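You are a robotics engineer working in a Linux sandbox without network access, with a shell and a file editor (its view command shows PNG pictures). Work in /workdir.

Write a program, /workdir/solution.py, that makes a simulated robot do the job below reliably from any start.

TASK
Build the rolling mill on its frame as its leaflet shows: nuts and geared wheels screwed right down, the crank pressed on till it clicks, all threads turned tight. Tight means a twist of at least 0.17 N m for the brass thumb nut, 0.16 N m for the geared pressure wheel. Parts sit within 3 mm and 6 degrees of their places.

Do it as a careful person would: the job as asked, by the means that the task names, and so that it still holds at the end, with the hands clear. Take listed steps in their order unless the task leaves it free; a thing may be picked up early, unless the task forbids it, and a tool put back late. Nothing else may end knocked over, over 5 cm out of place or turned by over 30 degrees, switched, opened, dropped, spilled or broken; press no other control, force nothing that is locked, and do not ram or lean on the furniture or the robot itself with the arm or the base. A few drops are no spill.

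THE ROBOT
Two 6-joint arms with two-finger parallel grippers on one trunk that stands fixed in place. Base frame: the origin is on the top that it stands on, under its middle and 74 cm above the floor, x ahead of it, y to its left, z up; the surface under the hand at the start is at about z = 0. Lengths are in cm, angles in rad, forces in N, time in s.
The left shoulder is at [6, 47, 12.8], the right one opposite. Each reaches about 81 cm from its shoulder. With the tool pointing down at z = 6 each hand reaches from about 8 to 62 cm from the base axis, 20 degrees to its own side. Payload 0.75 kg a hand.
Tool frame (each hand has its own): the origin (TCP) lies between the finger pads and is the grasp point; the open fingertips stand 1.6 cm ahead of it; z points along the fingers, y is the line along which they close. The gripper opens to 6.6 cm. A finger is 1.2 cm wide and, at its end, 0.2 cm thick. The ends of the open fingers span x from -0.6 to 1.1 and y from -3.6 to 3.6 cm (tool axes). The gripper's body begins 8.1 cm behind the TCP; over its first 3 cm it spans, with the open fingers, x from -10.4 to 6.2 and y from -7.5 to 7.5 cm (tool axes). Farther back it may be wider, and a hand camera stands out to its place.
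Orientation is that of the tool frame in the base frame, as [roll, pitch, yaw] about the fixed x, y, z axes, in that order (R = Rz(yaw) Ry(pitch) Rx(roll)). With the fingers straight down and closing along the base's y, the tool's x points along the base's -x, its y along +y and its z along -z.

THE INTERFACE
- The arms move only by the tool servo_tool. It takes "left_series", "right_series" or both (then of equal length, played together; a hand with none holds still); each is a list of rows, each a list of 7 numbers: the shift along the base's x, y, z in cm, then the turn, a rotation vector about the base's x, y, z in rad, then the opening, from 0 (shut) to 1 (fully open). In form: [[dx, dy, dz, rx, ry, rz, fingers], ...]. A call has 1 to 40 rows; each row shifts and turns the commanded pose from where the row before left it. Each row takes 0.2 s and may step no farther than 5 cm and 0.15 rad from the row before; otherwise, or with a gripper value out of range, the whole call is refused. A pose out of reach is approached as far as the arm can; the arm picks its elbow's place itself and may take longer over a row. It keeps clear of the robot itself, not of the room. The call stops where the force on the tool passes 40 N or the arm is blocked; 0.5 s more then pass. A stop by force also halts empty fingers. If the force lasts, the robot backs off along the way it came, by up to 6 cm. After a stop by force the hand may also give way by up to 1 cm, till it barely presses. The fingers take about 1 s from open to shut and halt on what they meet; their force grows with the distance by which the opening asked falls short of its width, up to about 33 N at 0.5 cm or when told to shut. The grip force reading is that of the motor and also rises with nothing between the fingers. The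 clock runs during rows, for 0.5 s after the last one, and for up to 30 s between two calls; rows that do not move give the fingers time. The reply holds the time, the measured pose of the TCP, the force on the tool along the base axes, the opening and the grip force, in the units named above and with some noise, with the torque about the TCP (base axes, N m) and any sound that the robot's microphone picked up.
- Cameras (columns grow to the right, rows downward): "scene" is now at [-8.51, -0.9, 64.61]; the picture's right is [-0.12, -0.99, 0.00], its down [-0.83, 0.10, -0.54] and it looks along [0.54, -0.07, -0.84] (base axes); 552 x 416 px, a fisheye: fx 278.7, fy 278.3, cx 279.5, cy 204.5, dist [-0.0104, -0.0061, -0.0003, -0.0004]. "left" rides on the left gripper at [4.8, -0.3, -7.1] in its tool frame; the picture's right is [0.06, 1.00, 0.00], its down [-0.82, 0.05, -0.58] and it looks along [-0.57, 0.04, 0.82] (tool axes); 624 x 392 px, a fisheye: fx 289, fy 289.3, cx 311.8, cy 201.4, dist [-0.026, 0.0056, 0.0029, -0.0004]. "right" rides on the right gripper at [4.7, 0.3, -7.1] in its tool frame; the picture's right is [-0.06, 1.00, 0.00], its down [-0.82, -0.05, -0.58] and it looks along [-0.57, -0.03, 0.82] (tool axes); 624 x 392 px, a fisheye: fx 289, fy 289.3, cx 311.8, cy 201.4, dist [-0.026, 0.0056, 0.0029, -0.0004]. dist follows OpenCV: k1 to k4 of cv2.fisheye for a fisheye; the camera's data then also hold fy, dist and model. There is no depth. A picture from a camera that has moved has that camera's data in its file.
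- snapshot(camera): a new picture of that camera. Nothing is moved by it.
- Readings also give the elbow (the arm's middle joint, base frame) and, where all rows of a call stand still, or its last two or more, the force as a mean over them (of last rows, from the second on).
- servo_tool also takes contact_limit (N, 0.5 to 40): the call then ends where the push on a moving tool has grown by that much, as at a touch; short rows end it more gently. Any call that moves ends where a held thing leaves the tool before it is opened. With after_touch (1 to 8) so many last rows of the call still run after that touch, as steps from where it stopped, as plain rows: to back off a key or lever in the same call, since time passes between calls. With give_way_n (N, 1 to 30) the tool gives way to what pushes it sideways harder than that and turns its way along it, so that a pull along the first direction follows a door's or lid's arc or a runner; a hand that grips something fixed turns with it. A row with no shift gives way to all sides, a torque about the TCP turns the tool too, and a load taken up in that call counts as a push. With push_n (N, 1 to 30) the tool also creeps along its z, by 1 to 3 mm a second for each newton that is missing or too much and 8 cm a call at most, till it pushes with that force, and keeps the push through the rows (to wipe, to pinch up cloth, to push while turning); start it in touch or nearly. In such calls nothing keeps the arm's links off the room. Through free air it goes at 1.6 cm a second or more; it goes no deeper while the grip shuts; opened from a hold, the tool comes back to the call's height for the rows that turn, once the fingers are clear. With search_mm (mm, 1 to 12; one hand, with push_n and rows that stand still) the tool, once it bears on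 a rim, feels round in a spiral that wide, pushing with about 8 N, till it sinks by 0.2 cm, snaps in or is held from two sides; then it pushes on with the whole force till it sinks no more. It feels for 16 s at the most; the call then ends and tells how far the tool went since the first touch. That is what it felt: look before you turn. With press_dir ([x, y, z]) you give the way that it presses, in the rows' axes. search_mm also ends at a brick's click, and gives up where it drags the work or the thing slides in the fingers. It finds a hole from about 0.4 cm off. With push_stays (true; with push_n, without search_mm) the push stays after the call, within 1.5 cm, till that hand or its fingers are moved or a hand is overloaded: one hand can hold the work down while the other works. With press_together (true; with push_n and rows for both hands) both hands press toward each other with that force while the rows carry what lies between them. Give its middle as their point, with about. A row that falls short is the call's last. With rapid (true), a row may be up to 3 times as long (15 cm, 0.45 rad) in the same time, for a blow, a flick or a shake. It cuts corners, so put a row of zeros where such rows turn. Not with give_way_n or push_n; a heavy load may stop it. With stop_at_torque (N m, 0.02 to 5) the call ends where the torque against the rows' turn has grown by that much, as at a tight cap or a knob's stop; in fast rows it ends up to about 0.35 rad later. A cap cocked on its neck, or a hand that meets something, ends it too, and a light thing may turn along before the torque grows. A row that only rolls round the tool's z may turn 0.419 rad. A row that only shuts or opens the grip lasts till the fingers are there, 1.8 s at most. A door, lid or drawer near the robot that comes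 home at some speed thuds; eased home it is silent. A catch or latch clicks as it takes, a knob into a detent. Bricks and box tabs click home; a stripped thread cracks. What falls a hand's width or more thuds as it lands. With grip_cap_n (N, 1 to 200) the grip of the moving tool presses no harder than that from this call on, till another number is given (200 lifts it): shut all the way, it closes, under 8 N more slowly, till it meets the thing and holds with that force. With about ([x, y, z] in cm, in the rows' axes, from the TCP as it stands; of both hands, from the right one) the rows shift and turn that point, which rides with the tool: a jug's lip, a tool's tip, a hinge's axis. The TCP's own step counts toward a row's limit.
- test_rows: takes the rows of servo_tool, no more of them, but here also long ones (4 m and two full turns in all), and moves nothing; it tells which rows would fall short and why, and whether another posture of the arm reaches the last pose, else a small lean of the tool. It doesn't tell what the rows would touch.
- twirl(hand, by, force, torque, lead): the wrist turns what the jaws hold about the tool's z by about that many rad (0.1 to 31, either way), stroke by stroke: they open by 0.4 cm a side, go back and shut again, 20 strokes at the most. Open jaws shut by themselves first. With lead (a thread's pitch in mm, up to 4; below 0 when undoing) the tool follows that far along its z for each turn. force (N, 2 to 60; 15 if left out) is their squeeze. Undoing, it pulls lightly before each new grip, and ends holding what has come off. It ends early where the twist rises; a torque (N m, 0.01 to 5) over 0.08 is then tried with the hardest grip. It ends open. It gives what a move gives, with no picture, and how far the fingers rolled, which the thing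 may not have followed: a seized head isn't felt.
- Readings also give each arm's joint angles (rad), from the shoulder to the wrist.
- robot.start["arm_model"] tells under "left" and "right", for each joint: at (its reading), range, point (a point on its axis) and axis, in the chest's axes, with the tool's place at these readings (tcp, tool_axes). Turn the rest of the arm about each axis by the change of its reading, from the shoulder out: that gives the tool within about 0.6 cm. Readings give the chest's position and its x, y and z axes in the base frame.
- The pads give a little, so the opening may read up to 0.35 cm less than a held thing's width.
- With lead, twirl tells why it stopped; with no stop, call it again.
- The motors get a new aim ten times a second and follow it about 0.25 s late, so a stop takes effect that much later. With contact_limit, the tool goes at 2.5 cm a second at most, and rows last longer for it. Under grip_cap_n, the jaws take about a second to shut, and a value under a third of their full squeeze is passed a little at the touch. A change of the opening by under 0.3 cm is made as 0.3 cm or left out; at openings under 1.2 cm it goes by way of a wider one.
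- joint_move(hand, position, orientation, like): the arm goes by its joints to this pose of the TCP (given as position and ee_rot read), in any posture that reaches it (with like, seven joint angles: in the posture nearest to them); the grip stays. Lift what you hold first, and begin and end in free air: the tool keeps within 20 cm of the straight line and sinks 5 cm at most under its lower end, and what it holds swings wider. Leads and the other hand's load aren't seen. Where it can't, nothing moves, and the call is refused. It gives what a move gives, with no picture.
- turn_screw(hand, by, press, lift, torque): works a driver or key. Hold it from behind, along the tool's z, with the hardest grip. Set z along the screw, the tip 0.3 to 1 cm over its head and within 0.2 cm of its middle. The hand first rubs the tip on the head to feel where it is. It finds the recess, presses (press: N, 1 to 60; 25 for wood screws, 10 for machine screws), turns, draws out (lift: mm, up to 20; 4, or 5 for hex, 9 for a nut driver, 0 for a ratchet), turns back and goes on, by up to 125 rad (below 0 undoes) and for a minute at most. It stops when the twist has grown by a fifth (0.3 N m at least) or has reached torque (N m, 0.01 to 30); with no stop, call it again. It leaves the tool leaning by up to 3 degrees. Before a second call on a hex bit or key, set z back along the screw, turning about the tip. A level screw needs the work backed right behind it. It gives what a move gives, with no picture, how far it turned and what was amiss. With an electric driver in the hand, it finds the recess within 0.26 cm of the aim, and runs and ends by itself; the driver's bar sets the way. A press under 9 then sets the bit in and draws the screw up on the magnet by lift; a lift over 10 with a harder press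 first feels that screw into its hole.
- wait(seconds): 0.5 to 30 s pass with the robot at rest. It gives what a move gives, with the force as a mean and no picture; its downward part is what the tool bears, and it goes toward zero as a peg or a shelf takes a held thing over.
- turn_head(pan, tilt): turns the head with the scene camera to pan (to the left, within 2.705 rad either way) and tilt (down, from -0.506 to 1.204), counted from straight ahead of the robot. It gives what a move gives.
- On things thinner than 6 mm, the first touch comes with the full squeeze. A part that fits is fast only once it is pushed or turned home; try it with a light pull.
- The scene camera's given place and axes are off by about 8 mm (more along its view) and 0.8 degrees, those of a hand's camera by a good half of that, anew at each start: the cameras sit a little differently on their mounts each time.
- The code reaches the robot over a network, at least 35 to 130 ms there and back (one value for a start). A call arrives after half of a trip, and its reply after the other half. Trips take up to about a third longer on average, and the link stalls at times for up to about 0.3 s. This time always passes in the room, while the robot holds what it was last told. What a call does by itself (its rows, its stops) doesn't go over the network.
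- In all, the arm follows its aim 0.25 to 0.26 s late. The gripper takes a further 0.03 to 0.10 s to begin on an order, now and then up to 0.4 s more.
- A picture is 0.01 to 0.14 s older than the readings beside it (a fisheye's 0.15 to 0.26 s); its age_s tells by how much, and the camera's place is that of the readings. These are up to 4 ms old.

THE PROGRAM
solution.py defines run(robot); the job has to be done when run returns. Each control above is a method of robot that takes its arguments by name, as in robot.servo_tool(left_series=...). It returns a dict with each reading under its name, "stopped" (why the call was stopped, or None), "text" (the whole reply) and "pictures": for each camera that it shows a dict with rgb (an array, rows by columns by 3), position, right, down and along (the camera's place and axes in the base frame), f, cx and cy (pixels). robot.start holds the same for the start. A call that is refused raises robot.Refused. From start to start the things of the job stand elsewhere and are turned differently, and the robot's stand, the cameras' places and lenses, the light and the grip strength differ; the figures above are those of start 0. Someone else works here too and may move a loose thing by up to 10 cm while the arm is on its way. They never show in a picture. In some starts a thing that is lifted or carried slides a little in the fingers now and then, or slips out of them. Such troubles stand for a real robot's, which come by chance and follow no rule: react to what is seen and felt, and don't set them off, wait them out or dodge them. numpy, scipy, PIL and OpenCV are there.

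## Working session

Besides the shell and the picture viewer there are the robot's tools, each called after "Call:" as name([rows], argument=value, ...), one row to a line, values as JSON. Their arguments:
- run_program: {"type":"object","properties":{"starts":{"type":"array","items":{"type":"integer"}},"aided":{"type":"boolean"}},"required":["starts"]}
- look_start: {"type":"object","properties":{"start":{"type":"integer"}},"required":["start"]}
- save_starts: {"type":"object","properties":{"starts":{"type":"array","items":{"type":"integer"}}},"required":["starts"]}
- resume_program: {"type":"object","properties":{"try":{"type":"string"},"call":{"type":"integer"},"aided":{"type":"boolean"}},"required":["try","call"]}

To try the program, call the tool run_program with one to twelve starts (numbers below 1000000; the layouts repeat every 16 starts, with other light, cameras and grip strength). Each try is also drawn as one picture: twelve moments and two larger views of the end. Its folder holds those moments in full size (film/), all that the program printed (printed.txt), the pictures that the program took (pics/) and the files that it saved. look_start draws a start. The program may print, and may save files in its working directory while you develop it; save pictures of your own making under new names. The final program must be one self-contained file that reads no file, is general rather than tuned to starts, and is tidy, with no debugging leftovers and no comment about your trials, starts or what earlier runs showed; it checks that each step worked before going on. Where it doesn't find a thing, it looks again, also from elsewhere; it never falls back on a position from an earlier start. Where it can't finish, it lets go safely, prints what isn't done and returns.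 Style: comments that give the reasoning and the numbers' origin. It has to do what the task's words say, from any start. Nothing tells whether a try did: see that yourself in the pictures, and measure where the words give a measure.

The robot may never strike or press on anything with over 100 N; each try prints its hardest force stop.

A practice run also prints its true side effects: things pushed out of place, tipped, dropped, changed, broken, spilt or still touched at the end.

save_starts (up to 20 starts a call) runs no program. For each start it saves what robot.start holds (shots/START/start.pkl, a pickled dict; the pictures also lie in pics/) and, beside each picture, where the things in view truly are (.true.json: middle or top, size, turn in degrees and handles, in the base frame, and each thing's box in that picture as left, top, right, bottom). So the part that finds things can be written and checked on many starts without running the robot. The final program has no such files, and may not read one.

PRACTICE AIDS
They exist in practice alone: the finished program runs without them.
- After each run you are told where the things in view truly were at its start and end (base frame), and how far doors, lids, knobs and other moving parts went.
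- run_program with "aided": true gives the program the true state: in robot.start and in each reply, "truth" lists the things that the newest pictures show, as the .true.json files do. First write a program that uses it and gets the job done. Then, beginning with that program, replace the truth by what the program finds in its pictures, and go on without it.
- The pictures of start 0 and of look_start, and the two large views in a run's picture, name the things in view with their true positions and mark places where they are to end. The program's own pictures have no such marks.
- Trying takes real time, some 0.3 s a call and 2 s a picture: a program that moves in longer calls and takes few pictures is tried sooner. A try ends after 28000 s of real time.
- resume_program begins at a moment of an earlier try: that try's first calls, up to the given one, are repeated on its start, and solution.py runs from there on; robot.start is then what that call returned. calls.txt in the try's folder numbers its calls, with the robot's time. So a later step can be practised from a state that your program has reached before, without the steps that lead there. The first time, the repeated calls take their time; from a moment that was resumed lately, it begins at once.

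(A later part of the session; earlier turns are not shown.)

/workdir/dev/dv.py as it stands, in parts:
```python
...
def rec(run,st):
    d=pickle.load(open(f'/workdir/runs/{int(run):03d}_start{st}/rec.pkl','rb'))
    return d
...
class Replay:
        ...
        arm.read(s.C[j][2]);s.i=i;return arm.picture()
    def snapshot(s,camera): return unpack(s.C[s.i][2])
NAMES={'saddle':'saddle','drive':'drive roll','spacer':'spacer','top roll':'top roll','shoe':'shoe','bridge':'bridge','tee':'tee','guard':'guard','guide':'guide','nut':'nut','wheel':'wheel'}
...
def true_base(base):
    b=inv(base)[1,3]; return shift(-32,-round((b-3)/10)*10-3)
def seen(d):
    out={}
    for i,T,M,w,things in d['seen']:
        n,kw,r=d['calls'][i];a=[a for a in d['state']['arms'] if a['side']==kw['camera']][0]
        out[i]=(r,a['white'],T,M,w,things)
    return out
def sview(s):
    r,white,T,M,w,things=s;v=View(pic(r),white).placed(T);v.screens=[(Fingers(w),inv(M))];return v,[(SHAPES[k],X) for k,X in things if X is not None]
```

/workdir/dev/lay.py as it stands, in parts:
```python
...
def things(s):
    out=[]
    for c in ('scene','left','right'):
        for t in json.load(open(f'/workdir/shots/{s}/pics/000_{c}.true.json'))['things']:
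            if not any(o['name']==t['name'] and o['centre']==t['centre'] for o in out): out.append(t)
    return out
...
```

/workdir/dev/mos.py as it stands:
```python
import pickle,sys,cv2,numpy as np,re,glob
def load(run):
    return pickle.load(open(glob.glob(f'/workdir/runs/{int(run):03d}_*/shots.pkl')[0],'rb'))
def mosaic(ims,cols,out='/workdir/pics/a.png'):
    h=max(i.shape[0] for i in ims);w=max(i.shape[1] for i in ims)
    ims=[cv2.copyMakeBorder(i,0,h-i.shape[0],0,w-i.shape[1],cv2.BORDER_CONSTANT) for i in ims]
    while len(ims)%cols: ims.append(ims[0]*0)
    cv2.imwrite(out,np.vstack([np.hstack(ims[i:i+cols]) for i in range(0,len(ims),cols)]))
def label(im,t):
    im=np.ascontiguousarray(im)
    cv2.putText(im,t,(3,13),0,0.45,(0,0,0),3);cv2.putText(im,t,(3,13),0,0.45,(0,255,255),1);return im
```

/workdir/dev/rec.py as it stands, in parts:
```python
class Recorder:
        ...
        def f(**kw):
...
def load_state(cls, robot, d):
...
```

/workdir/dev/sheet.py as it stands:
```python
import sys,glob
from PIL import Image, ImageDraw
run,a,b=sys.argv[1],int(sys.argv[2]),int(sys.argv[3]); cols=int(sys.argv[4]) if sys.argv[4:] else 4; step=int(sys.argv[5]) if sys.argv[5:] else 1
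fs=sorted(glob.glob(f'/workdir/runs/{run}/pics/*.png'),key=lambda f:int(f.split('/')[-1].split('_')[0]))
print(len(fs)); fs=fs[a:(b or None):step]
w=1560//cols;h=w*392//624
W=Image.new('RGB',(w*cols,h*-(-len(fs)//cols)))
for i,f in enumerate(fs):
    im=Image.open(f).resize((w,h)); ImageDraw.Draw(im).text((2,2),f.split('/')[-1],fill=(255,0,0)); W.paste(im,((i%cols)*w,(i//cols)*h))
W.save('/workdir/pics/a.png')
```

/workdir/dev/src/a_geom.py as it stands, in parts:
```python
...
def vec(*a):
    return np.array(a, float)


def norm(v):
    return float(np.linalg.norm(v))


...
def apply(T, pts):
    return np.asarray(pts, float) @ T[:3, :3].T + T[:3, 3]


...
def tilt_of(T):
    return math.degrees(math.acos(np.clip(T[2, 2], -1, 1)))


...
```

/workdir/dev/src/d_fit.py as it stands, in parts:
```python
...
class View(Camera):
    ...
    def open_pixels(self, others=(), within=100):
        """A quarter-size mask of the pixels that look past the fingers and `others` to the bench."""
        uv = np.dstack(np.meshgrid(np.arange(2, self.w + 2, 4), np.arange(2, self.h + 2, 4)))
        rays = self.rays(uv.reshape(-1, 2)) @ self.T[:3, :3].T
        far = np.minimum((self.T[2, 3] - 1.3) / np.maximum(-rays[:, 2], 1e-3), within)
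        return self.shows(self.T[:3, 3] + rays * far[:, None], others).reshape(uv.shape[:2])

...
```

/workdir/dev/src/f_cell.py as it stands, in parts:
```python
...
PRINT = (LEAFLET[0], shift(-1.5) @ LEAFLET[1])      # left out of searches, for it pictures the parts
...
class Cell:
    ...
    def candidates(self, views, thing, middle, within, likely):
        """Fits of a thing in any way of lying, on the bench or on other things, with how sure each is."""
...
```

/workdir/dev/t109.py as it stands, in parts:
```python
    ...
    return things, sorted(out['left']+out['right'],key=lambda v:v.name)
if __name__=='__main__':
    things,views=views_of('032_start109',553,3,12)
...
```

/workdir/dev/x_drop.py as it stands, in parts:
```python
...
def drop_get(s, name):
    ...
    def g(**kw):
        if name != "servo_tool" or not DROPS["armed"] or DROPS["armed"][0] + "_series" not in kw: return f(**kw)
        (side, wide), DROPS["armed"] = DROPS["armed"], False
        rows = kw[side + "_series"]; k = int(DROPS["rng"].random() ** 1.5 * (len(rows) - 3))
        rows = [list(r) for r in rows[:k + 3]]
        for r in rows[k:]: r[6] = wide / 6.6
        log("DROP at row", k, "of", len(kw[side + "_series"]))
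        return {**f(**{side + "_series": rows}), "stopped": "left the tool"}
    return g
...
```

Call:
run_program(starts=[200,201,202,203,204,205,206,207], aided=true)

```text
start 200: the program ran to its end; ended at 2136 s after 1150 calls; force stops 0; side effects: none; picture: runs/036_start200/film.png
truly, at the start (base frame, cm): bronze bearing saddle middle [33.3, 28.8, 1.2], turned 0.0 degrees; bronze bearing saddle middle [57.5, 25.8, 1.2], turned -24.0 degrees; long drive roll middle [14.6, 14.4, 2.8], turned -39.0 degrees; white bearing spacer middle [43.8, 26.4, 1.8], turned -153.0 degrees; white bearing spacer middle [39.5, 17.5, 1.8], turned 27.0 degrees; short top roll middle [20.3, 11.0, 2.8], turned -39.0 degrees; black bearing shoe middle [43.0, 10.7, 1.2], turned 24.0 degrees; black bearing shoe middle [47.1, -1.9, 1.2], turned 171.0 degrees; mill bridge middle [30.2, -28.2, 2.4], turned -74.0 degrees; pinion tee handle middle [46.5, -27.5, 6.5], turned 90.0 degrees; gear guard middle [18.5, -10.2, 6.7], turned 19.0 degrees; feed guide middle [41.4, -42.7, 4.8], turned -24.0 degrees; brass thumb nut middle [15.4, -16.9, 0.7], turned 74.0 degrees; geared pressure wheel middle [46.3, -12.0, 3.0], turned -75.0 degrees; brass thumb nut middle [7.1, -15.7, 0.7], turned 54.0 degrees; geared pressure wheel middle [55.7, -37.1, 3.0], turned 130.0 degrees
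truly, at the end (base frame, cm): long drive roll middle [32.0, -7.1, 8.5], turned 0.0 degrees; white bearing spacer middle [32.0, -11.2, 10.3], turned -90.0 degrees; short top roll middle [32.0, -6.4, 12.1], turned -180.0 degrees; black bearing shoe middle [32.0, -11.1, 13.3], turned 91.0 degrees; black bearing shoe middle [32.0, -2.9, 13.3], turned 90.0 degrees; mill bridge middle [32.0, -7.1, 17.4], turned -90.0 degrees; pinion tee handle middle [32.0, -7.0, 19.9], turned 91.0 degrees; gear guard middle [32.0, 0.7, 7.9], turned -90.0 degrees; feed guide middle [27.4, -7.0, 6.0], turned -90.0 degrees; brass thumb nut middle [29.3, -2.9, 16.9], turned 54.0 degrees; geared pressure wheel middle [32.0, -11.2, 17.5], turned 145.0 degrees; geared pressure wheel middle [32.0, -3.0, 17.5], turned -174.0 degrees; mill crank middle [32.1, -15.3, 5.7], turned 0.0 degrees; white painted spool middle [20.0, -43.5, 2.2], turned 90.0 degrees; brass finial middle [29.0, -43.5, 1.1], turned 90.0 degrees; stepped plywood cheek middle [39.0, -50.5, 10.9], turned -90.0 degrees
top roll: the top roll slipped out of the fingers
top roll: the top roll is not where it was
top roll: the top roll is not where it was
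top roll: the top roll is not where it was
top roll: the top roll is not where it was
top roll: the fingers shut to 0.0 cm on the top roll, which is 3.48 cm wide
top roll: the top roll is not where it was
top roll: the top roll is not where it was
crank side shoe: the shoe slipped out of the fingers
gear guard: the guard slipped out of the fingers
bridge: the bridge slipped out of the fingers
gear side wheel: the wheel slipped out of the fingers
crank side wheel: the wheel slipped out of the fingers
crank side wheel: the wheel has shifted too far in the fingers
crank: the crank slipped out of the fingers
The mill is built.
sim 2136.1 real 2868 cpu 246 calls 1151 pics 270 at 20:29:17

start 201: the program ran to its end; ended at 2116 s after 1156 calls; force stops 1, the hardest at 49 N; side effects: rack white tipped; rack white was pushed out of place; picture: runs/036_start201/film.png
truly, at the start (base frame, cm): bronze bearing saddle middle [54.1, 35.0, 1.2], turned -71.0 degrees; bronze bearing saddle middle [11.0, 12.7, 1.2], turned 26.0 degrees; long drive roll middle [16.1, 25.9, 2.8], turned 32.0 degrees; white bearing spacer middle [47.7, 25.6, 1.8], turned 152.0 degrees; white bearing spacer middle [46.2, -0.3, 1.8], turned -84.0 degrees; short top roll middle [21.1, 30.3, 2.8], turned 32.0 degrees; black bearing shoe middle [44.4, 13.2, 1.2], turned 11.0 degrees; black bearing shoe middle [43.9, 6.1, 1.2], turned 107.0 degrees; mill bridge middle [27.5, -14.1, 2.4], turned 174.0 degrees; pinion tee handle middle [46.8, -14.7, 6.5], turned 83.0 degrees; gear guard middle [20.0, 5.6, 6.7], turned 43.0 degrees; feed guide middle [22.6, -25.2, 4.8], turned -30.0 degrees; brass thumb nut middle [20.9, -0.9, 0.7], turned 155.0 degrees; geared pressure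 wheel middle [47.6, -7.8, 3.5], turned 83.0 degrees; brass thumb nut middle [5.5, -8.6, 0.7], turned -60.0 degrees; geared pressure wheel middle [46.9, -31.4, 3.0], turned -37.0 degrees
truly, at the end (base frame, cm): long drive roll middle [32.0, 3.0, 8.5], turned 0.0 degrees; short top roll middle [32.0, 3.8, 12.1], turned 0.0 degrees; black bearing shoe middle [32.0, 7.2, 13.3], turned 90.0 degrees; mill bridge middle [32.0, 3.0, 17.4], turned 90.0 degrees; pinion tee handle middle [31.9, 2.9, 19.9], turned 90.0 degrees; gear guard middle [32.0, 10.7, 7.9], turned -90.0 degrees; feed guide middle [27.4, 3.0, 6.0], turned -90.0 degrees; brass thumb nut middle [29.3, 7.1, 16.9], turned -137.0 degrees; geared pressure wheel middle [32.0, -1.1, 17.5], turned 47.0 degrees; brass thumb nut middle [34.7, -1.1, 16.9], turned 32.0 degrees; geared pressure wheel middle [31.9, 7.1, 17.5], turned 22.0 degrees; mill crank middle [32.0, -5.3, 5.7], turned 180.0 degrees; small acrylic sign middle [28.7, -43.5, 3.5], turned -90.0 degrees; stepped plywood cheek middle [39.0, -40.5, 10.9], turned -90.0 degrees; stepped plywood cheek middle [39.0, -46.5, 10.9], turned -90.0 degrees; blue painted spool middle [20.0, -39.3, 2.2], turned 90.0 degrees
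crank side saddle: the saddle slipped out of the fingers
gear guard: the guard slipped out of the fingers
feed guide: the guide slipped out of the fingers
feed guide: the guide is not where it was
feed guide: the guide is not where it was
bridge: the bridge slipped out of the fingers
gear side nut: the nut slipped out of the fingers
gear side nut: the nut slipped out of the fingers
gear side nut: the hand met something on its way to the nut
crank side wheel: the hand met something on its way to the wheel
tee handle: the tee slipped out of the fingers
crank: the crank slipped out of the fingers
The mill is built.
sim 2116.1 real 2971 cpu 256 calls 1157 pics 263 at 20:30:29

start 202: the program ran to its end; ended at 321 s after 146 calls; force stops 0; side effects: none; picture: runs/036_start202/film.png
truly, at the start (base frame, cm): bronze bearing saddle middle [12.2, 16.5, 1.2], turned 1.0 degrees; bronze bearing saddle middle [4.2, 32.2, 1.2], turned -115.0 degrees; long drive roll middle [31.4, 33.7, 2.8], turned 8.0 degrees; white bearing spacer middle [17.5, 21.5, 1.8], turned 15.0 degrees; white bearing spacer middle [23.1, 34.4, 1.8], turned -147.0 degrees; short top roll middle [37.8, 35.6, 2.8], turned 8.0 degrees; black bearing shoe middle [46.1, 22.2, 1.2], turned 62.0 degrees; black bearing shoe middle [45.1, 40.0, 1.2], turned 143.0 degrees; mill bridge middle [30.7, -6.2, 2.4], turned -96.0 degrees; pinion tee handle middle [45.8, -6.3, 6.5], turned 93.0 degrees; gear guard middle [45.9, 9.8, 6.7], turned 159.0 degrees; feed guide middle [11.9, -9.0, 4.8], turned 63.0 degrees; brass thumb nut middle [17.7, 4.9, 0.7], turned 106.0 degrees; geared pressure wheel middle [45.4, 0.7, 3.5], turned 93.0 degrees; brass thumb nut middle [8.0, 2.6, 0.7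], turned 43.0 degrees; geared pressure wheel middle [45.4, -21.5, 3.0], turned -110.0 degrees
truly, at the end (base frame, cm): bronze bearing saddle middle [32.0, 17.0, 7.4], turned 90.0 degrees; long drive roll middle [32.2, 22.0, 5.7], turned 127.0 degrees; white bearing spacer middle [17.5, 21.5, 1.8], turned 15.0 degrees; white bearing spacer middle [23.1, 34.4, 1.8], turned -147.0 degrees; short top roll middle [37.8, 35.6, 2.8], turned 8.0 degrees; black bearing shoe middle [46.1, 22.1, 1.2], turned 60.0 degrees; black bearing shoe middle [45.1, 40.0, 1.2], turned 143.0 degrees; mill bridge middle [30.7, -6.2, 2.4], turned -96.0 degrees; pinion tee handle middle [45.8, -6.3, 6.5], turned 93.0 degrees; gear guard middle [45.9, 9.8, 6.7], turned 159.0 degrees; feed guide middle [11.9, -9.0, 4.8], turned 63.0 degrees; brass thumb nut middle [17.7, 4.9, 0.7], turned 106.0 degrees; geared pressure wheel middle [45.4, 0.7, 3.5], turned 93.0 degrees; brass thumb nut middle [8.0, 2.6, 0.7], turned 43.0 degrees; geared pressure wheel middle [45.4, -21.5, 3.0], turned -110.0 degrees; mill crank middle [38.7, -5.6, 2.9], turned -93.0 degrees
drive roll: the drive roll slipped out of the fingers
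drive roll: the drive roll is not where it was
drive roll: the drive roll is not where it was
drive roll: the shoe slipped out of the fingers
FAILED Missing('no hand can get at the drive roll')
sim 320.6 real 520 cpu 67 calls 147 pics 55 at 19:49:37

start 203: the program ran to its end; ended at 1113 s after 648 calls; force stops 0; side effects: none; picture: runs/036_start203/film.png
truly, at the start (base frame, cm): bronze bearing saddle middle [10.8, 21.9, 1.2], turned -142.0 degrees; bronze bearing saddle middle [46.0, 6.7, 1.2], turned -170.0 degrees; long drive roll middle [24.4, 24.8, 2.8], turned 4.0 degrees; white bearing spacer middle [34.3, 42.0, 1.8], turned -86.0 degrees; white bearing spacer middle [51.2, 32.9, 1.8], turned -14.0 degrees; short top roll middle [30.9, 26.2, 2.8], turned 4.0 degrees; black bearing shoe middle [42.6, 29.1, 1.2], turned -73.0 degrees; black bearing shoe middle [10.3, 28.6, 1.2], turned -62.0 degrees; mill bridge middle [12.1, 6.5, 2.4], turned 80.0 degrees; pinion tee handle middle [44.7, -18.5, 6.5], turned 100.0 degrees; gear guard middle [45.8, 15.4, 6.7], turned 116.0 degrees; feed guide middle [9.3, -5.8, 4.8], turned 43.0 degrees; brass thumb nut middle [18.0, -11.1, 0.7], turned 113.0 degrees; geared pressure wheel middle [43.5, -11.6, 3.5], turned 100.0 degrees; brass thumb nut middle [26.8, -18.8, 0.7], turned 70.0 degrees; geared pressure wheel middle [45.1, -28.7, 3.0], turned -131.0 degrees
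truly, at the end (base frame, cm): bronze bearing saddle middle [32.0, -1.1, 7.4], turned 90.0 degrees; long drive roll middle [32.1, 2.7, 8.5], turned 0.0 degrees; white bearing spacer middle [32.0, 7.2, 10.3], turned -90.0 degrees; white bearing spacer middle [32.0, -1.0, 10.3], turned -90.0 degrees; short top roll middle [32.0, 3.7, 12.1], turned 0.0 degrees; black bearing shoe middle [32.0, 7.2, 13.3], turned -90.0 degrees; black bearing shoe middle [32.0, -1.1, 13.3], turned -90.0 degrees; mill bridge middle [31.9, 3.1, 17.4], turned 90.0 degrees; pinion tee handle middle [44.8, -18.5, 6.5], turned 100.0 degrees; gear guard middle [31.9, 10.8, 7.9], turned -90.0 degrees; feed guide middle [27.4, 3.1, 6.0], turned -90.0 degrees; brass thumb nut middle [29.3, 7.1, 16.9], turned 119.0 degrees; geared pressure wheel middle [43.5, -11.6, 3.5], turned 100.0 degrees; brass thumb nut middle [27.6, -31.5, 0.7], turned -76.0 degrees; geared pressure wheel middle [45.1, -28.7, 3.0], turned -131.0 degrees; mill crank middle [22.3, -2.6, 1.7], turned -10.0 degrees
drive roll: the drive roll slipped out of the fingers
crank side spacer: the spacer slipped out of the fingers
crank side shoe: the shoe slipped out of the fingers
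feed guide: the guide slipped out of the fingers
crank side nut: the nut is not where it was
crank side nut: the nut slipped out of the fingers
crank side nut: the crank slipped out of the fingers
FAILED Missing('no hand can get at the nut')
sim 1113.4 real 1633 cpu 124 calls 649 pics 171 at 20:08:11

start 204: the program ran to its end; ended at 1802 s after 1044 calls; force stops 1, the hardest at 40 N; side effects: none; picture: runs/036_start204/film.png
truly, at the start (base frame, cm): bronze bearing saddle middle [50.7, 27.3, 1.2], turned -174.0 degrees; bronze bearing saddle middle [34.9, 29.3, 1.2], turned -57.0 degrees; long drive roll middle [17.9, 17.5, 2.8], turned 1.0 degrees; white bearing spacer middle [18.7, -4.5, 1.8], turned -30.0 degrees; white bearing spacer middle [45.9, -1.0, 1.8], turned -146.0 degrees; short top roll middle [24.5, 18.5, 2.8], turned 1.0 degrees; black bearing shoe middle [20.9, -17.3, 1.2], turned -71.0 degrees; black bearing shoe middle [32.8, 22.5, 1.2], turned 134.0 degrees; mill bridge middle [7.4, -27.0, 2.4], turned -83.0 degrees; pinion tee handle middle [46.2, -21.9, 6.5], turned 82.0 degrees; gear guard middle [30.7, -23.7, 6.7], turned 128.0 degrees; feed guide middle [10.3, -10.6, 4.8], turned 56.0 degrees; brass thumb nut middle [20.7, -22.4, 0.7], turned -68.0 degrees; geared pressure wheel middle [45.3, -11.1, 3.0], turned -52.0 degrees; brass thumb nut middle [15.7, -27.4, 0.7], turned 60.0 degrees; geared pressure wheel middle [45.1, -33.8, 3.0], turned 66.0 degrees
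truly, at the end (base frame, cm): long drive roll middle [32.0, -7.1, 8.5], turned 0.0 degrees; short top roll middle [32.0, -6.3, 12.1], turned 0.0 degrees; black bearing shoe middle [32.0, -2.9, 13.3], turned 89.0 degrees; black bearing shoe middle [32.0, -11.1, 13.3], turned -90.0 degrees; mill bridge middle [32.1, -7.0, 17.4], turned -90.0 degrees; pinion tee handle middle [32.1, -6.9, 19.9], turned 95.0 degrees; gear guard middle [32.0, 0.7, 7.9], turned -90.0 degrees; feed guide middle [27.3, -7.0, 6.0], turned -90.0 degrees; brass thumb nut middle [29.3, -2.9, 16.9], turned -106.0 degrees; geared pressure wheel middle [32.1, -2.9, 17.5], turned 9.0 degrees; brass thumb nut middle [34.7, -11.1, 16.9], turned 173.0 degrees; geared pressure wheel middle [32.1, -11.1, 17.5], turned 44.0 degrees; mill crank middle [32.1, -15.3, 5.7], turned 1.0 degrees; white painted spool middle [20.0, -43.5, 2.2], turned 90.0 degrees; brass finial middle [29.0, -43.5, 1.1], turned 90.0 degrees; stepped plywood cheek middle [39.0, -50.5, 10.9], turned -90.0 degrees
crank side saddle: the saddle slipped out of the fingers
crank side saddle: the saddle is not where it was
top roll: the top roll slipped out of the fingers
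crank side shoe: the shoe slipped out of the fingers
feed guide: the guide slipped out of the fingers
gear side nut: the nut has shifted too far in the fingers
crank side nut: the nut slipped out of the fingers
gear side wheel: the wheel slipped out of the fingers
gear side wheel: the wheel slipped out of the fingers
tee handle: the tee slipped out of the fingers
crank: the crank slipped out of the fingers
The mill is built.
sim 1802.4 real 2473 cpu 158 calls 1045 pics 214 at 20:22:40

start 205: the program ran to its end; ended at 1764 s after 930 calls; force stops 0; side effects: none; picture: runs/036_start205/film.png
truly, at the start (base frame, cm): bronze bearing saddle middle [5.5, 10.4, 1.2], turned 56.0 degrees; bronze bearing saddle middle [47.9, 2.6, 1.2], turned 90.0 degrees; long drive roll middle [27.4, 29.1, 2.8], turned 27.0 degrees; white bearing spacer middle [48.2, 25.6, 1.8], turned 178.0 degrees; white bearing spacer middle [12.2, 12.5, 1.8], turned 165.0 degrees; short top roll middle [32.8, 33.0, 2.8], turned 27.0 degrees; black bearing shoe middle [43.8, 16.2, 1.2], turned -93.0 degrees; black bearing shoe middle [20.1, 6.9, 1.2], turned 130.0 degrees; mill bridge middle [30.6, -18.4, 2.4], turned -88.0 degrees; pinion tee handle middle [47.3, -18.6, 6.5], turned 93.0 degrees; gear guard middle [8.3, -12.4, 6.7], turned 130.0 degrees; feed guide middle [17.9, -11.2, 4.8], turned 81.0 degrees; brass thumb nut middle [18.8, -2.0, 0.7], turned 145.0 degrees; geared pressure wheel middle [39.7, -11.5, 3.0], turned -20.0 degrees; brass thumb nut middle [19.3, -22.5, 0.7], turned 122.0 degrees; geared pressure wheel middle [51.4, -28.3, 3.0], turned -30.0 degrees
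truly, at the end (base frame, cm): long drive roll middle [32.0, 2.8, 8.5], turned 0.0 degrees; short top roll middle [32.0, 3.7, 12.1], turned 1.0 degrees; black bearing shoe middle [32.0, -1.1, 13.3], turned -89.0 degrees; black bearing shoe middle [32.0, 7.1, 13.3], turned -90.0 degrees; mill bridge middle [32.1, 3.0, 17.4], turned -90.0 degrees; pinion tee handle middle [33.9, -22.8, 1.4], turned 42.0 degrees; gear guard middle [32.0, 10.8, 7.9], turned -90.0 degrees; feed guide middle [27.3, 3.0, 6.0], turned -90.0 degrees; brass thumb nut middle [29.3, 7.1, 16.9], turned 165.0 degrees; geared pressure wheel middle [32.1, 7.1, 17.5], turned 22.0 degrees; brass thumb nut middle [34.7, -1.1, 16.9], turned 170.0 degrees; geared pressure wheel middle [61.8, -26.3, 2.7], turned 14.0 degrees; mill crank middle [39.7, -26.2, 2.9], turned -85.0 degrees; screw holder middle [47.2, -18.6, 2.5], turned -87.0 degrees; brass finial middle [35.0, -33.5, 1.1], turned 90.0 degrees; rolling mill leaflet middle [61.9, 3.0, 13.3], turned -90.0 degrees
crank side saddle: the saddle is not where it was
gear side spacer: the spacer slipped out of the fingers
gear side spacer: the spacer slipped out of the fingers
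gear guard: the guard slipped out of the fingers
bridge: the bridge slipped out of the fingers
gear side nut: the nut slipped out of the fingers
crank side nut: the nut slipped out of the fingers
crank side wheel: the wheel slipped out of the fingers
crank side wheel: the wheel is not where it was
crank side wheel: the tee slipped out of the fingers
crank side wheel: the wheel is not where it was
crank side wheel: the wheel is not where it was
crank side wheel: the wheel is not where it was
crank side wheel: the wheel is not where it was
crank side wheel: the wheel is not where it was
crank side wheel: the wheel is not where it was
FAILED Missing('no hand can get at the wheel')
sim 1763.9 real 2422 cpu 245 calls 931 pics 224 at 20:21:48

start 206: the program ran to its end; ended at 1699 s after 952 calls; force stops 0; side effects: none; picture: runs/036_start206/film.png
truly, at the start (base frame, cm): bronze bearing saddle middle [47.5, 26.6, 1.2], turned -69.0 degrees; bronze bearing saddle middle [56.7, 51.8, 1.2], turned -78.0 degrees; long drive roll middle [23.6, 50.3, 2.8], turned -8.0 degrees; white bearing spacer middle [40.2, 50.8, 1.8], turned -24.0 degrees; white bearing spacer middle [41.1, 31.8, 1.8], turned 166.0 degrees; short top roll middle [30.2, 50.3, 2.8], turned -8.0 degrees; black bearing shoe middle [43.2, 43.0, 1.2], turned -152.0 degrees; black bearing shoe middle [3.4, 32.6, 1.2], turned -115.0 degrees; mill bridge middle [4.7, 20.0, 2.4], turned -66.0 degrees; pinion tee handle middle [46.7, -0.3, 6.5], turned 91.0 degrees; gear guard middle [37.7, 4.8, 6.7], turned -161.0 degrees; feed guide middle [25.2, -4.8, 4.8], turned 152.0 degrees; brass thumb nut middle [16.3, 19.5, 0.7], turned 22.0 degrees; geared pressure wheel middle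 [44.6, 15.3, 3.0], turned 132.0 degrees; brass thumb nut middle [19.1, 7.9, 0.7], turned 53.0 degrees; geared pressure wheel middle [50.4, -8.5, 3.0], turned -78.0 degrees
truly, at the end (base frame, cm): bronze bearing saddle middle [32.0, 18.8, 7.4], turned -90.0 degrees; long drive roll middle [32.0, 22.9, 8.5], turned 0.0 degrees; white bearing spacer middle [32.0, 18.8, 10.3], turned -90.0 degrees; short top roll middle [32.0, 23.8, 12.1], turned 0.0 degrees; black bearing shoe middle [32.0, 18.9, 13.3], turned 90.0 degrees; mill bridge middle [32.0, 22.9, 17.4], turned -90.0 degrees; pinion tee handle middle [32.0, 22.9, 19.9], turned 90.0 degrees; gear guard middle [32.0, 30.8, 7.9], turned -90.0 degrees; feed guide middle [27.4, 22.9, 6.0], turned -90.0 degrees; brass thumb nut middle [34.7, 18.9, 16.9], turned 84.0 degrees; geared pressure wheel middle [32.0, 27.0, 17.5], turned 3.0 degrees; brass thumb nut middle [29.3, 27.1, 16.9], turned 61.0 degrees; geared pressure wheel middle [32.0, 18.8, 17.5], turned 88.0 degrees; mill crank middle [32.0, 14.7, 5.7], turned 0.0 degrees; purple painted spool middle [20.0, -36.7, 2.2], turned 90.0 degrees; red painted spool middle [20.0, -42.5, 2.2], turned 90.0 degrees
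top roll: the top roll slipped out of the fingers
gear side shoe: the shoe slipped out of the fingers
feed guide: the guide slipped out of the fingers
feed guide: the left arm has no clear way
feed guide: the left arm has no clear way
feed guide: the left arm has no clear way
feed guide: the left arm has no clear way
bridge: the bridge slipped out of the fingers
bridge: the bridge is not where it was
bridge: the bridge is not where it was
gear side nut: the nut slipped out of the fingers
crank side nut: the nut slipped out of the fingers
gear side wheel: the wheel is not where it was
crank side wheel: the wheel slipped out of the fingers
tee handle: the tee slipped out of the fingers
crank: the crank is not where it was
crank: the crank slipped out of the fingers
The mill is built.
sim 1699.3 real 2411 cpu 173 calls 953 pics 209 at 20:21:06

start 207: the program ran to its end; ended at 1553 s after 893 calls; force stops 1, the hardest at 40 N; side effects: none; picture: runs/036_start207/film.png
truly, at the start (base frame, cm): bronze bearing saddle middle [17.6, 28.7, 1.2], turned 115.0 degrees; bronze bearing saddle middle [45.1, 25.5, 1.2], turned -7.0 degrees; long drive roll middle [25.1, 24.2, 2.8], turned -11.0 degrees; white bearing spacer middle [45.5, 31.4, 1.8], turned 74.0 degrees; white bearing spacer middle [46.1, 8.2, 1.8], turned -96.0 degrees; short top roll middle [31.8, 23.9, 2.8], turned -11.0 degrees; black bearing shoe middle [40.6, 17.6, 1.2], turned 169.0 degrees; black bearing shoe middle [44.3, 3.2, 1.2], turned -100.0 degrees; mill bridge middle [33.5, -15.5, 2.4], turned -102.0 degrees; pinion tee handle middle [44.4, -22.1, 6.5], turned 99.0 degrees; gear guard middle [17.3, -20.7, 6.7], turned 76.0 degrees; feed guide middle [13.9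, 11.1, 4.8], turned 75.0 degrees; brass thumb nut middle [15.1, 3.9, 0.7], turned -40.0 degrees; geared pressure wheel middle [38.8, -4.9, 3.0], turned -177.0 degrees; brass thumb nut middle [13.2, -10.4, 0.7], turned -156.0 degrees; geared pressure wheel middle [49.9, -27.8, 3.0], turned 128.0 degrees
truly, at the end (base frame, cm): long drive roll middle [32.0, 2.9, 8.5], turned 0.0 degrees; white bearing spacer middle [32.0, -1.1, 10.3], turned -91.0 degrees; short top roll middle [32.0, 3.6, 12.1], turned -1.0 degrees; black bearing shoe middle [32.0, 7.1, 13.3], turned 90.0 degrees; black bearing shoe middle [32.0, -1.1, 13.3], turned -91.0 degrees; mill bridge middle [31.9, 2.9, 17.4], turned -90.0 degrees; pinion tee handle middle [44.4, -22.1, 6.5], turned 99.0 degrees; gear guard middle [32.0, 10.7, 7.9], turned -90.0 degrees; feed guide middle [27.3, 3.0, 6.0], turned -90.0 degrees; brass thumb nut middle [29.3, 7.1, 16.9], turned -13.0 degrees; geared pressure wheel middle [38.7, -5.0, 3.0], turned -179.0 degrees; brass thumb nut middle [34.7, -1.1, 16.9], turned -169.0 degrees; geared pressure wheel middle [31.9, 7.0, 17.5], turned 46.0 degrees; mill crank middle [30.4, -28.1, 2.9], turned 17.0 degrees; roll cradle middle [27.8, 24.0, 1.5], turned -103.0 degrees; small acrylic sign middle [28.7, -43.5, 3.5], turned -90.0 degrees
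gear side spacer: the gear side spacer is not seen in its place
gear guard: the guard slipped out of the fingers
feed guide: the guide slipped out of the fingers
bridge: the bridge slipped out of the fingers
gear side nut: the nut slipped out of the fingers
gear side wheel: the wheel slipped out of the fingers
gear side wheel: the wheel slipped out of the fingers
gear side wheel: the wheel is not where it was
gear side wheel: the wheel has shifted too far in the fingers
FAILED Missing('no hand can get at the wheel')
sim 1552.6 real 2164 cpu 164 calls 894 pics 188 at 20:17:27
```

```bash
cd /workdir/dev; f(){ grep -v "^frame\|^go \|snap\|^held\|^find\|^steer\|^spun\|^tight\|  held" ../runs/036_start$1/log.txt | sed -n "/===== $2/,/$3/p" | cut -c1-$4 | sed 's/\([ [(-]\)0\./\1./g' | head -$5; }; f 207 "crank side wheel" Traceback 150 14; echo; f 205 "crank side wheel 1" Traceback 130 44
```

```text
===== crank side wheel 0 1552.60 893
plan crank side wheel picks 0 ends 12 both 0
Traceback (most recent call last):

===== crank side wheel 1 1355.20 790
  fits 1.90(15,-22,-0 t0 n609) 1.90(15,-22,-0 t0 n608) 1.90(15,-22,-0 t0 n606) 1.65(15,-22,-0 t1 n613) 1.65(15,-22,-0 t1 n614) 1.6
LOST wheel 797 16
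  fits 1.30(17,-25,2 t0 n528) 1.14(17,-25,2 t2 n540) .85(17,-24,13 t180 n526) .77(17,-24,13 t167 n558) .74(15,-23,3 t90 n114) 0
plan crank side wheel picks 29 ends 12 both 2
fetch crank side wheel right lean .04 [.   .   5.15] [ 16.97 -24.52   2.33] tilt .04 relay False
  anew 1.93 1.81 1.81 1.37 1.40 1.99 1.10
locate wheel .14 .85 236.00 [ .02 -.19 -.01] 1.32
TROUBLE the wheel is not where it was
===== crank side wheel 2 1377.60 798
  fits 1.51(15,-22,-0 t0 n599) 1.51(15,-22,-0 t0 n601) 1.33(15,-22,-0 t1 n594) 1.32(15,-22,-0 t1 n590) .89(15,-20,-0 t0 n573) .7
LOST wheel 805 16
  fits .96(15,-23,3 t92 n102) .89(15,-23,3 t90 n95) .87(24,-19,3 t90 n340) .83(15,-23,3 t90 n95) .81(24,-19,3 t90 n346) .80(
CLOSE [ 17.47 -22.61   2.99] .96 1
  fits 1.10(25,-19,3 t84 n150) 1.05(24,-17,2 t83 n144) 1.02(25,-19,3 t90 n118) 1.00(24,-18,3 t83 n154) 1.00(24,-17,2 t83 n156) .9
plan crank side wheel picks 13 ends 12 both 0
fetch crank side wheel right lean 61.52 [.  .  4.9] [ 24.52 -18.75   3.37] tilt 84.02 relay (array([-15.27,  -7.54,   .  ]), .
  anew .70 .65 2.21 .74 1.40 2.24 2.22
locate wheel .27 .68 126.50 [-4.69 -6.07  .29] 175.68
plan crank side wheel picks 2 ends 12 both 0
fetch crank side wheel right lean 33.82 [.  .  2.8] [ 19.84 -24.82   3.66] tilt 89.93 relay (array([ -8.9 , -13.66,   2.83]), 90
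  anew .93 3.44 .74 1.32 3.38 3.51 1.11
locate wheel .50 .61 110.00 [-5.68  7.05 -.07] 95.20
plan crank side wheel picks 1 ends 12 both 0
  anew 7.20
locate tee .63 .94 146.00 [ .    .03 -.11] .23
locate tee .60 .92 174.00 [-.08  .01  .11] .10
pick error [ .08 -.04 -.03]
grip 1.28 1.38 33.00
lifted 5 [.   .05 5.1 ] [-1.7, -1.5, -3.5]
DROP at row 7 of 21
#820 servo_tool t=1436.5 None | heard: thud, thud, thud
TROUBLE the tee slipped out of the fingers
===== crank side wheel 3 1436.50 820
plan crank side wheel picks 35 ends 12 both 0
fetch crank side wheel right lean .20 [.  .  4.9] [ 14.15 -17.76   3.59] tilt 90.20 relay (array([-17.39,  -5.42,   2.83]), 90.
  anew .77 1.58 .81 1.41 1.46 1.42 .77
locate wheel .18 .53 209.00 [11.07  .9  -.02] 176.35
TROUBLE the wheel is not where it was
===== crank side wheel 4 1447.80 822
  fits 2.17(15,-22,-0 t1 n573) 2.15(15,-22,-0 t0 n575) 1.93(15,-22,-0 t1 n582) 1.93(15,-22,-0 t1 n577) 1.51(15,-25,-0 t0 n473) 1.3
LOST wheel 831 16
  fits .69(1,-30,3 t90 n212) .67(14,-32,3 t90 n154) .61(1,-30,3 t90 n214) .56(1,-30,3 t95 n190) .55(3,-30,2 t74 n400) .53(1,
CLOSE [  4.34 -29.49   2.8 ] .69 1
```

```bash
cd /workdir/dev; python sheet.py 036_start205 -15 0 5
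```

```text
227
```

View /workdir/pics/a.png

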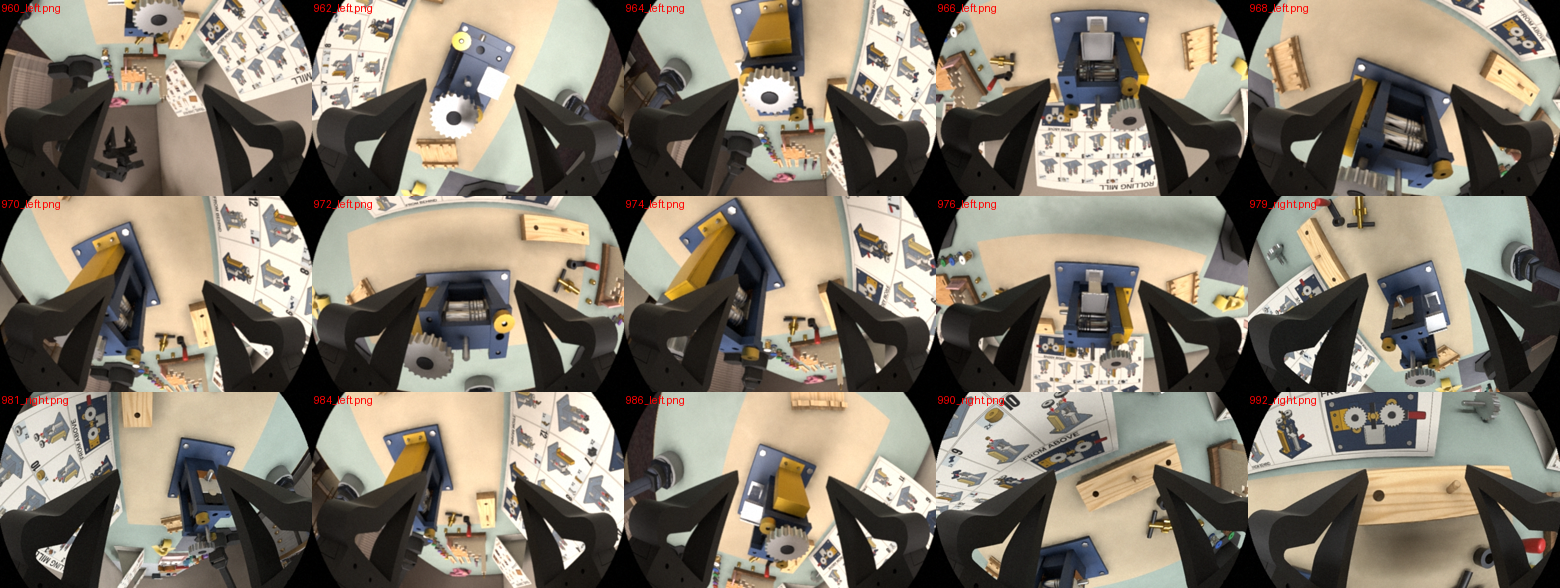

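```bash
cd /workdir/dev; sed -n '/^def sview/,$p' dv.py | cut -c1-220; sed -n '/^def dump_state/,$p' rec.py | cut -c1-220; nproc; python - <<'E'
from dv import *
d=rec(36,205); print(d['calls'][797][2]['truth'][0]); print(len(d['lost']))
E
```

```text
def sview(s):
    r,white,T,M,w,things=s;v=View(pic(r),white).placed(T);v.screens=[(Fingers(w),inv(M))];return v,[(SHAPES[k],X) for k,X in things if X is not None]
def dump_state(cell):
    arms = [{k: v for k, v in vars(a).items() if k not in ("robot", "held", "reply")} | {"held": a.held and cell.things.index(a.held)} for a in cell.arms]
    return copy.deepcopy(dict(base=cell.base, arms=arms, things=[{k: v for k, v in vars(t).items() if k not in ("shape", "grasp", "failed", "arm")} | {"arm": t.arm and cell.arms.index(t.arm) + 1, "grasp": t.grasp and gra
def load_state(cls, robot, d):
    d = copy.deepcopy(d); cell = cls.__new__(cls); cell.robot, cell.base = robot, d["base"]
    cell.things = [Thing(t["kind"]) for t in d["things"]]
    for t, v in zip(cell.things, d["things"]):
        vars(t).update(v)
        if v.get("last") is not None: t.missed_at = [t.last]; del t.last
    cell.arms = [Arm.__new__(Arm) for _ in d["arms"]]
    for a, v in zip(cell.arms, d["arms"]):
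        a.clicked = False; vars(a).update(v); a.robot = robot; a.held = a.held and cell.things[a.held]
    for t in cell.things: t.arm = t.arm and cell.arms[t.arm - 1]; t.grasp = t.grasp and grasps(t.kind)[t.grasp - 1]
    cell.parked = {a for a, p in zip(cell.arms, d["parked"]) if p}
    return cell
2
{'name': 'bronze bearing saddle', 'centre': [32.0, 7.1, 7.4], 'size': [2.3, 4.0, 2.3], 'yaw': 90.0, 'tilt': 0, 'foot_top_z': [6.2, 8.5]}
17
```

```bash
cd /workdir/dev; cat > t113.py <<'E'
# all recorded searches of a run: candidates with truth labels -> pickle
from dv import *
import a_geom; a_geom.ECHO=False
def true_places(d,i,kind,base):
    tb=true_base(base); name=[n for n,v in NAMES.items() if v==kind] or [kind]; out=[]
    for k in range(i,max(i-40,0),-1):
        if 'left the tool' in str(d['calls'][k][2].get('stopped')) or 'thud' in str(d['calls'][k][2].get('heard')): break
        if d['calls'][k][0]!='snapshot': continue
        for t in d['calls'][k][2].get('truth',[]):
            if name[0] in t['name'] and 'cradle' not in t['name']:
                p=apply(tb,vec(*t['centre']))
                if all(norm(p-q)>1 for q,_ in out): out.append((p,t['tilt']))
        if k<i-6 and out: break
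    return out
if __name__=='__main__':
  res=[]
  for st in sys.argv[2:]:
    d=rec(sys.argv[1],st);S=seen(d)
    for ti,idx,last,within,likely,state in d['lost']:
        j=load_state(Job,None,state);t=j.things[ti]
        views=[(v,v.open_pixels([PRINT])) for v in (sview(S[i])[0] for i in idx)]
        P=[(p,tl) for p,tl in true_places(d,idx[-1],t.kind,j.base) if all(norm(p-o.middle)>1.5 for o in j.things if o.kind==t.kind and o is not t and o.X is not None)]
        fits=j.candidates(views,t,last,within,likely)
        rows=[(s,f.edges,f.colour,f.count,apply(f.X,t.shape.middle),tilt_of(f.X),any(norm(apply(f.X,t.shape.middle)-p)<1.6 for p,_ in P)) for f,s in fits.items()]
        T=max([r for r in rows if r[-1]],key=lambda r:r[0],default=None);F=max([r for r in rows if not r[-1] and all(norm(r[4]-p)>t.shape.radius+1 for p,_ in P)],key=lambda r:r[0],default=None)
        fm=lambda r:r and f"{r[0]:.2f} e{r[1]:.2f} c{r[2]:.2f} n{r[3]:.0f} t{r[5]:.0f}".replace('0.','.')
        print(st,idx[-1],t.kind[:6],within,*[f"({p[0]:.0f},{p[1]:.0f},{p[2]:.0f} t{tl})" for p,tl in P[:2]],'T',fm(T),'F',F and f"{F[0]:.2f}",flush=True)
E
(timeout 570 python t113.py 36 200 201 202 203 > /tmp/a.txt 2>&1 & timeout 570 python t113.py 36 204 205 206 207 > /tmp/b.txt 2>&1; wait); cat /tmp/a.txt /tmp/b.txt | grep -v "fits" | cut -c1-110
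```

```text
200 250 top ro 16 (-3,35,2 t90) (-12,18,5 t89) T None F 0.81
200 261 top ro 16 (-3,35,2 t90) T None F 0.83
200 273 top ro 16 (-3,35,2 t90) T None F 0.83
200 288 top ro 16 (-3,35,2 t90) T None F 0.68
200 304 top ro 16 (-3,35,2 t90) T None F 0.59
200 326 top ro 16 (-3,35,2 t90) T None F 0.65
200 336 top ro 16 (-3,35,2 t90) T None F 0.90
200 355 top ro 26 (-3,35,2 t90) T None F 0.64
200 393 top ro 99 (-3,35,2 t90) T 2.12 e.30 c.91 n799 t0 F 0.57
200 500 shoe 16 (-2,16,1 t90) T 2.75 e.58 c.93 n196 t90 F 0.58
200 559 guard 16 (-12,5,7 t0) (-14,-3,10 t0) T 2.20 e.58 c.93 n708 t0 F 0.09
200 640 bridge 16 (-1,-20,2 t0) (-2,-21,5 t0) T 2.02 e.54 c.79 n1007 t0 F 1.11
200 866 wheel 16 (24,-30,3 t0) (24,-30,6 t0) T 2.95 e.48 c.91 n558 t0 F 1.53
200 950 wheel 16 (9,-1,2 t64) T 2.16 e.35 c.93 n453 t63 F 1.05
200 1096 crank 16 T None F 2.54
201 71 saddle 16 (14,16,1 t0) T 1.94 e.44 c.85 n303 t0 F 0.16
201 305 guard 16 (-13,3,7 t0) (-12,3,10 t0) T 1.50 e.53 c.66 n616 t0 F 0.10
201 346 guide 16 (-15,-29,2 t91) (-10,-28,8 t0) T None F 1.15
201 359 guide 16 (-15,-29,2 t91) T None F 0.68
201 375 guide 16 (-15,-29,2 t91) T None F 0.88
201 395 guide 26 (-15,-29,2 t91) T .65 e.18 c.83 n578 t98 F 0.58
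201 437 guide 99 (-15,-29,2 t91) T 1.91 e.44 c.85 n662 t92 F 0.56
201 514 bridge 16 (4,-12,3 t9) T 1.84 e.51 c.90 n1028 t10 F 0.21
201 557 nut 16 (-8,20,1 t90) T None F 0.66
201 579 nut 26 (-8,20,1 t90) T .92 e.26 c.93 n242 t90 F 0.47
201 597 nut 16 (-14,-6,1 t180) T 1.02 e.47 c.52 n176 t0 F 0.39
201 1064 tee 16 (13,-12,6 t0) T 2.06 e.56 c.92 n344 t0 F 0.16
201 1105 crank 16 T None F 2.55
202 98 drive  16 (0,9,6 t52) T None F 0.73
202 114 drive  16 (0,9,6 t52) T None F 0.63
202 130 drive  16 (0,9,6 t52) T None F 0.79
203 95 drive  16 (-8,22,3 t90) (-8,22,6 t90) T 1.40 e.21 c.83 n1024 t0 F 0.60
203 190 spacer 16 (7,-8,2 t90) T 1.67 e.41 c.91 n194 t86 F 0.52
203 326 shoe 16 (-14,15,1 t180) (-22,26,4 t0) T 2.27 e.48 c.93 n314 t180 F 0.23
203 410 guide 16 (-23,-9,5 t0) (-23,-9,8 t1) T 1.37 e.37 c.83 n416 t12 F 0.59
203 566 nut 16 (1,-22,1 t0) T 2.03 e.61 c.89 n180 t0 F 0.35
203 582 nut 16 (-4,-34,1 t0) T None F 0.57
203 597 nut 26 (-4,-34,1 t0) T None F 0.63
203 637 nut 99 (-4,-34,1 t0) T 1.80 e.52 c.91 n250 t0 F 0.69
204 85 saddle 16 (20,34,1 t0) (19,34,4 t0) T 2.00 e.45 c.87 n338 t0 F 0.09
204 112 saddle 16 (-14,10,1 t0) (-20,7,1 t0) T 1.93 e.42 c.92 n323 t0 F 0.31
204 254 top ro 16 (-9,18,2 t99) (-8,26,6 t90) T 1.81 e.29 c.91 n930 t8 F 0.81
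204 354 shoe 16 (-12,10,1 t0) (1,30,4 t0) T 1.92 e.48 c.76 n276 t0 F 0.26
204 432 guide 16 (-20,2,2 t87) (-22,-4,8 t0) T None F 0.76
204 652 nut 16 (6,-13,1 t0) T 1.67 e.54 c.81 n178 t0 F 0.24
204 766 wheel 16 (13,-25,3 t30) (13,-27,6 t1) T 1.94 e.34 c.98 n586 t29 F 0.60
204 784 wheel 16 (11,-4,3 t0) T 2.57 e.41 c.93 n544 t0 F 1.01
204 951 tee 16 (14,-15,6 t0) (14,-15,11 t0) T 2.06 e.57 c.89 n325 t0 F 0.35
204 992 crank 16 T None F 1.73
205 68 saddle 16 (11,-8,1 t0) T 2.26 e.47 c.95 n288 t0 F 0.15
205 138 spacer 16 (-11,8,2 t0) T 1.95 e.40 c.98 n314 t0 F 0.72
205 154 spacer 16 (12,20,2 t0) (16,22,5 t0) T 1.80 e.36 c.99 n370 t0 F 0.97
205 327 guard 16 (-22,-16,7 t0) (-24,-15,10 t0) T 1.97 e.58 c.83 n527 t0 F 0.11
205 401 bridge 16 (-2,-15,2 t0) T 1.94 e.49 c.84 n1029 t0 F 0.90
205 446 nut 16 (-13,-6,1 t0) T 1.96 e.62 c.82 n174 t0 F 0.56
205 558 nut 16 (14,-9,1 t0) T 2.29 e.63 c.97 n179 t0 F 0.69
205 796 wheel 16 (18,-26,6 t25) (20,-31,7 t0) T 1.30 e.22 c.87 n528 t0 F 0.68
205 804 wheel 16 (18,-26,6 t25) T .79 e.16 c.87 n540 t0 F 0.87
205 830 wheel 16 (30,-29,3 t90) T None F 0.69
205 844 wheel 16 (30,-29,3 t90) T None F 0.81
205 854 wheel 16 (30,-29,3 t90) T None F 0.81
205 864 wheel 16 (30,-29,3 t90) T None F 0.94
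205 877 wheel 16 (30,-29,3 t90) T None F 0.46
205 895 wheel 26 (30,-29,3 t90) T None F 0.57
205 905 wheel 16 (30,-29,3 t90) T None F 0.92
205 925 wheel 26 (30,-29,3 t90) T None F 0.86
206 169 top ro 16 (-2,27,3 t90) (-2,27,6 t90) T 1.79 e.29 c.78 n868 t0 F 0.84
206 216 shoe 16 (11,20,1 t0) (11,20,4 t0) T 1.72 e.51 c.62 n289 t0 F 0.61
206 311 guide 16 (-16,-5,3 t90) T 1.98 e.49 c.91 n524 t90 F 0.45
206 366 bridge 16 (-21,-5,2 t0) (-27,-3,5 t0) T .63 e.19 c.80 n910 t150 F 0.71
206 376 bridge 16 (-21,-5,2 t0) T 1.17 e.32 c.92 n155 t158 F 1.01
206 384 bridge 16 (-21,-5,2 t0) T 2.74 e.68 c.86 n157 t0 F 0.71
206 425 nut 16 (-9,-13,1 t0) (-13,-15,4 t0) T 1.29 e.52 c.61 n169 t0 F 0.84
206 530 nut 16 (-12,-5,1 t0) (-16,-4,4 t0) T 1.33 e.50 c.66 n174 t0 F 0.53
206 635 wheel 16 (8,-12,2 t64) T 2.11 e.39 c.91 n484 t64 F 0.32
206 723 wheel 16 (-5,-18,3 t180) T 2.09 e.33 c.94 n556 t180 F 0.00
206 846 tee 16 (9,-15,4 t0) T 1.88 e.55 c.84 n288 t0 F 0.25
206 879 crank 16 T None F 2.30
206 897 crank 16 T None F 2.40
207 323 guard 16 (5,17,2 t109) (-15,-24,10 t0) T 1.93 e.56 c.99 n770 t109 F 0.15
207 380 guide 16 (-12,-4,2 t91) T 2.17 e.46 c.93 n361 t92 F 0.99
207 453 bridge 16 (1,-19,2 t0) (1,-19,5 t1) T 1.90 e.52 c.77 n1068 t0 F 0.66
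207 494 nut 16 (-17,1,1 t0) (-17,1,4 t0) T 1.32 e.56 c.57 n178 t0 F 0.60
207 706 wheel 16 (3,-16,3 t180) (18,-31,6 t0) T 1.53 e.25 c.91 n358 t180 F 0.84
207 722 wheel 16 (7,-8,3 t0) (7,-8,6 t2) T None F 0.85
207 753 wheel 16 (7,-8,3 t0) (-11,-9,2 t64) T 1.89 e.30 c.92 n490 t63 F 0.86
```

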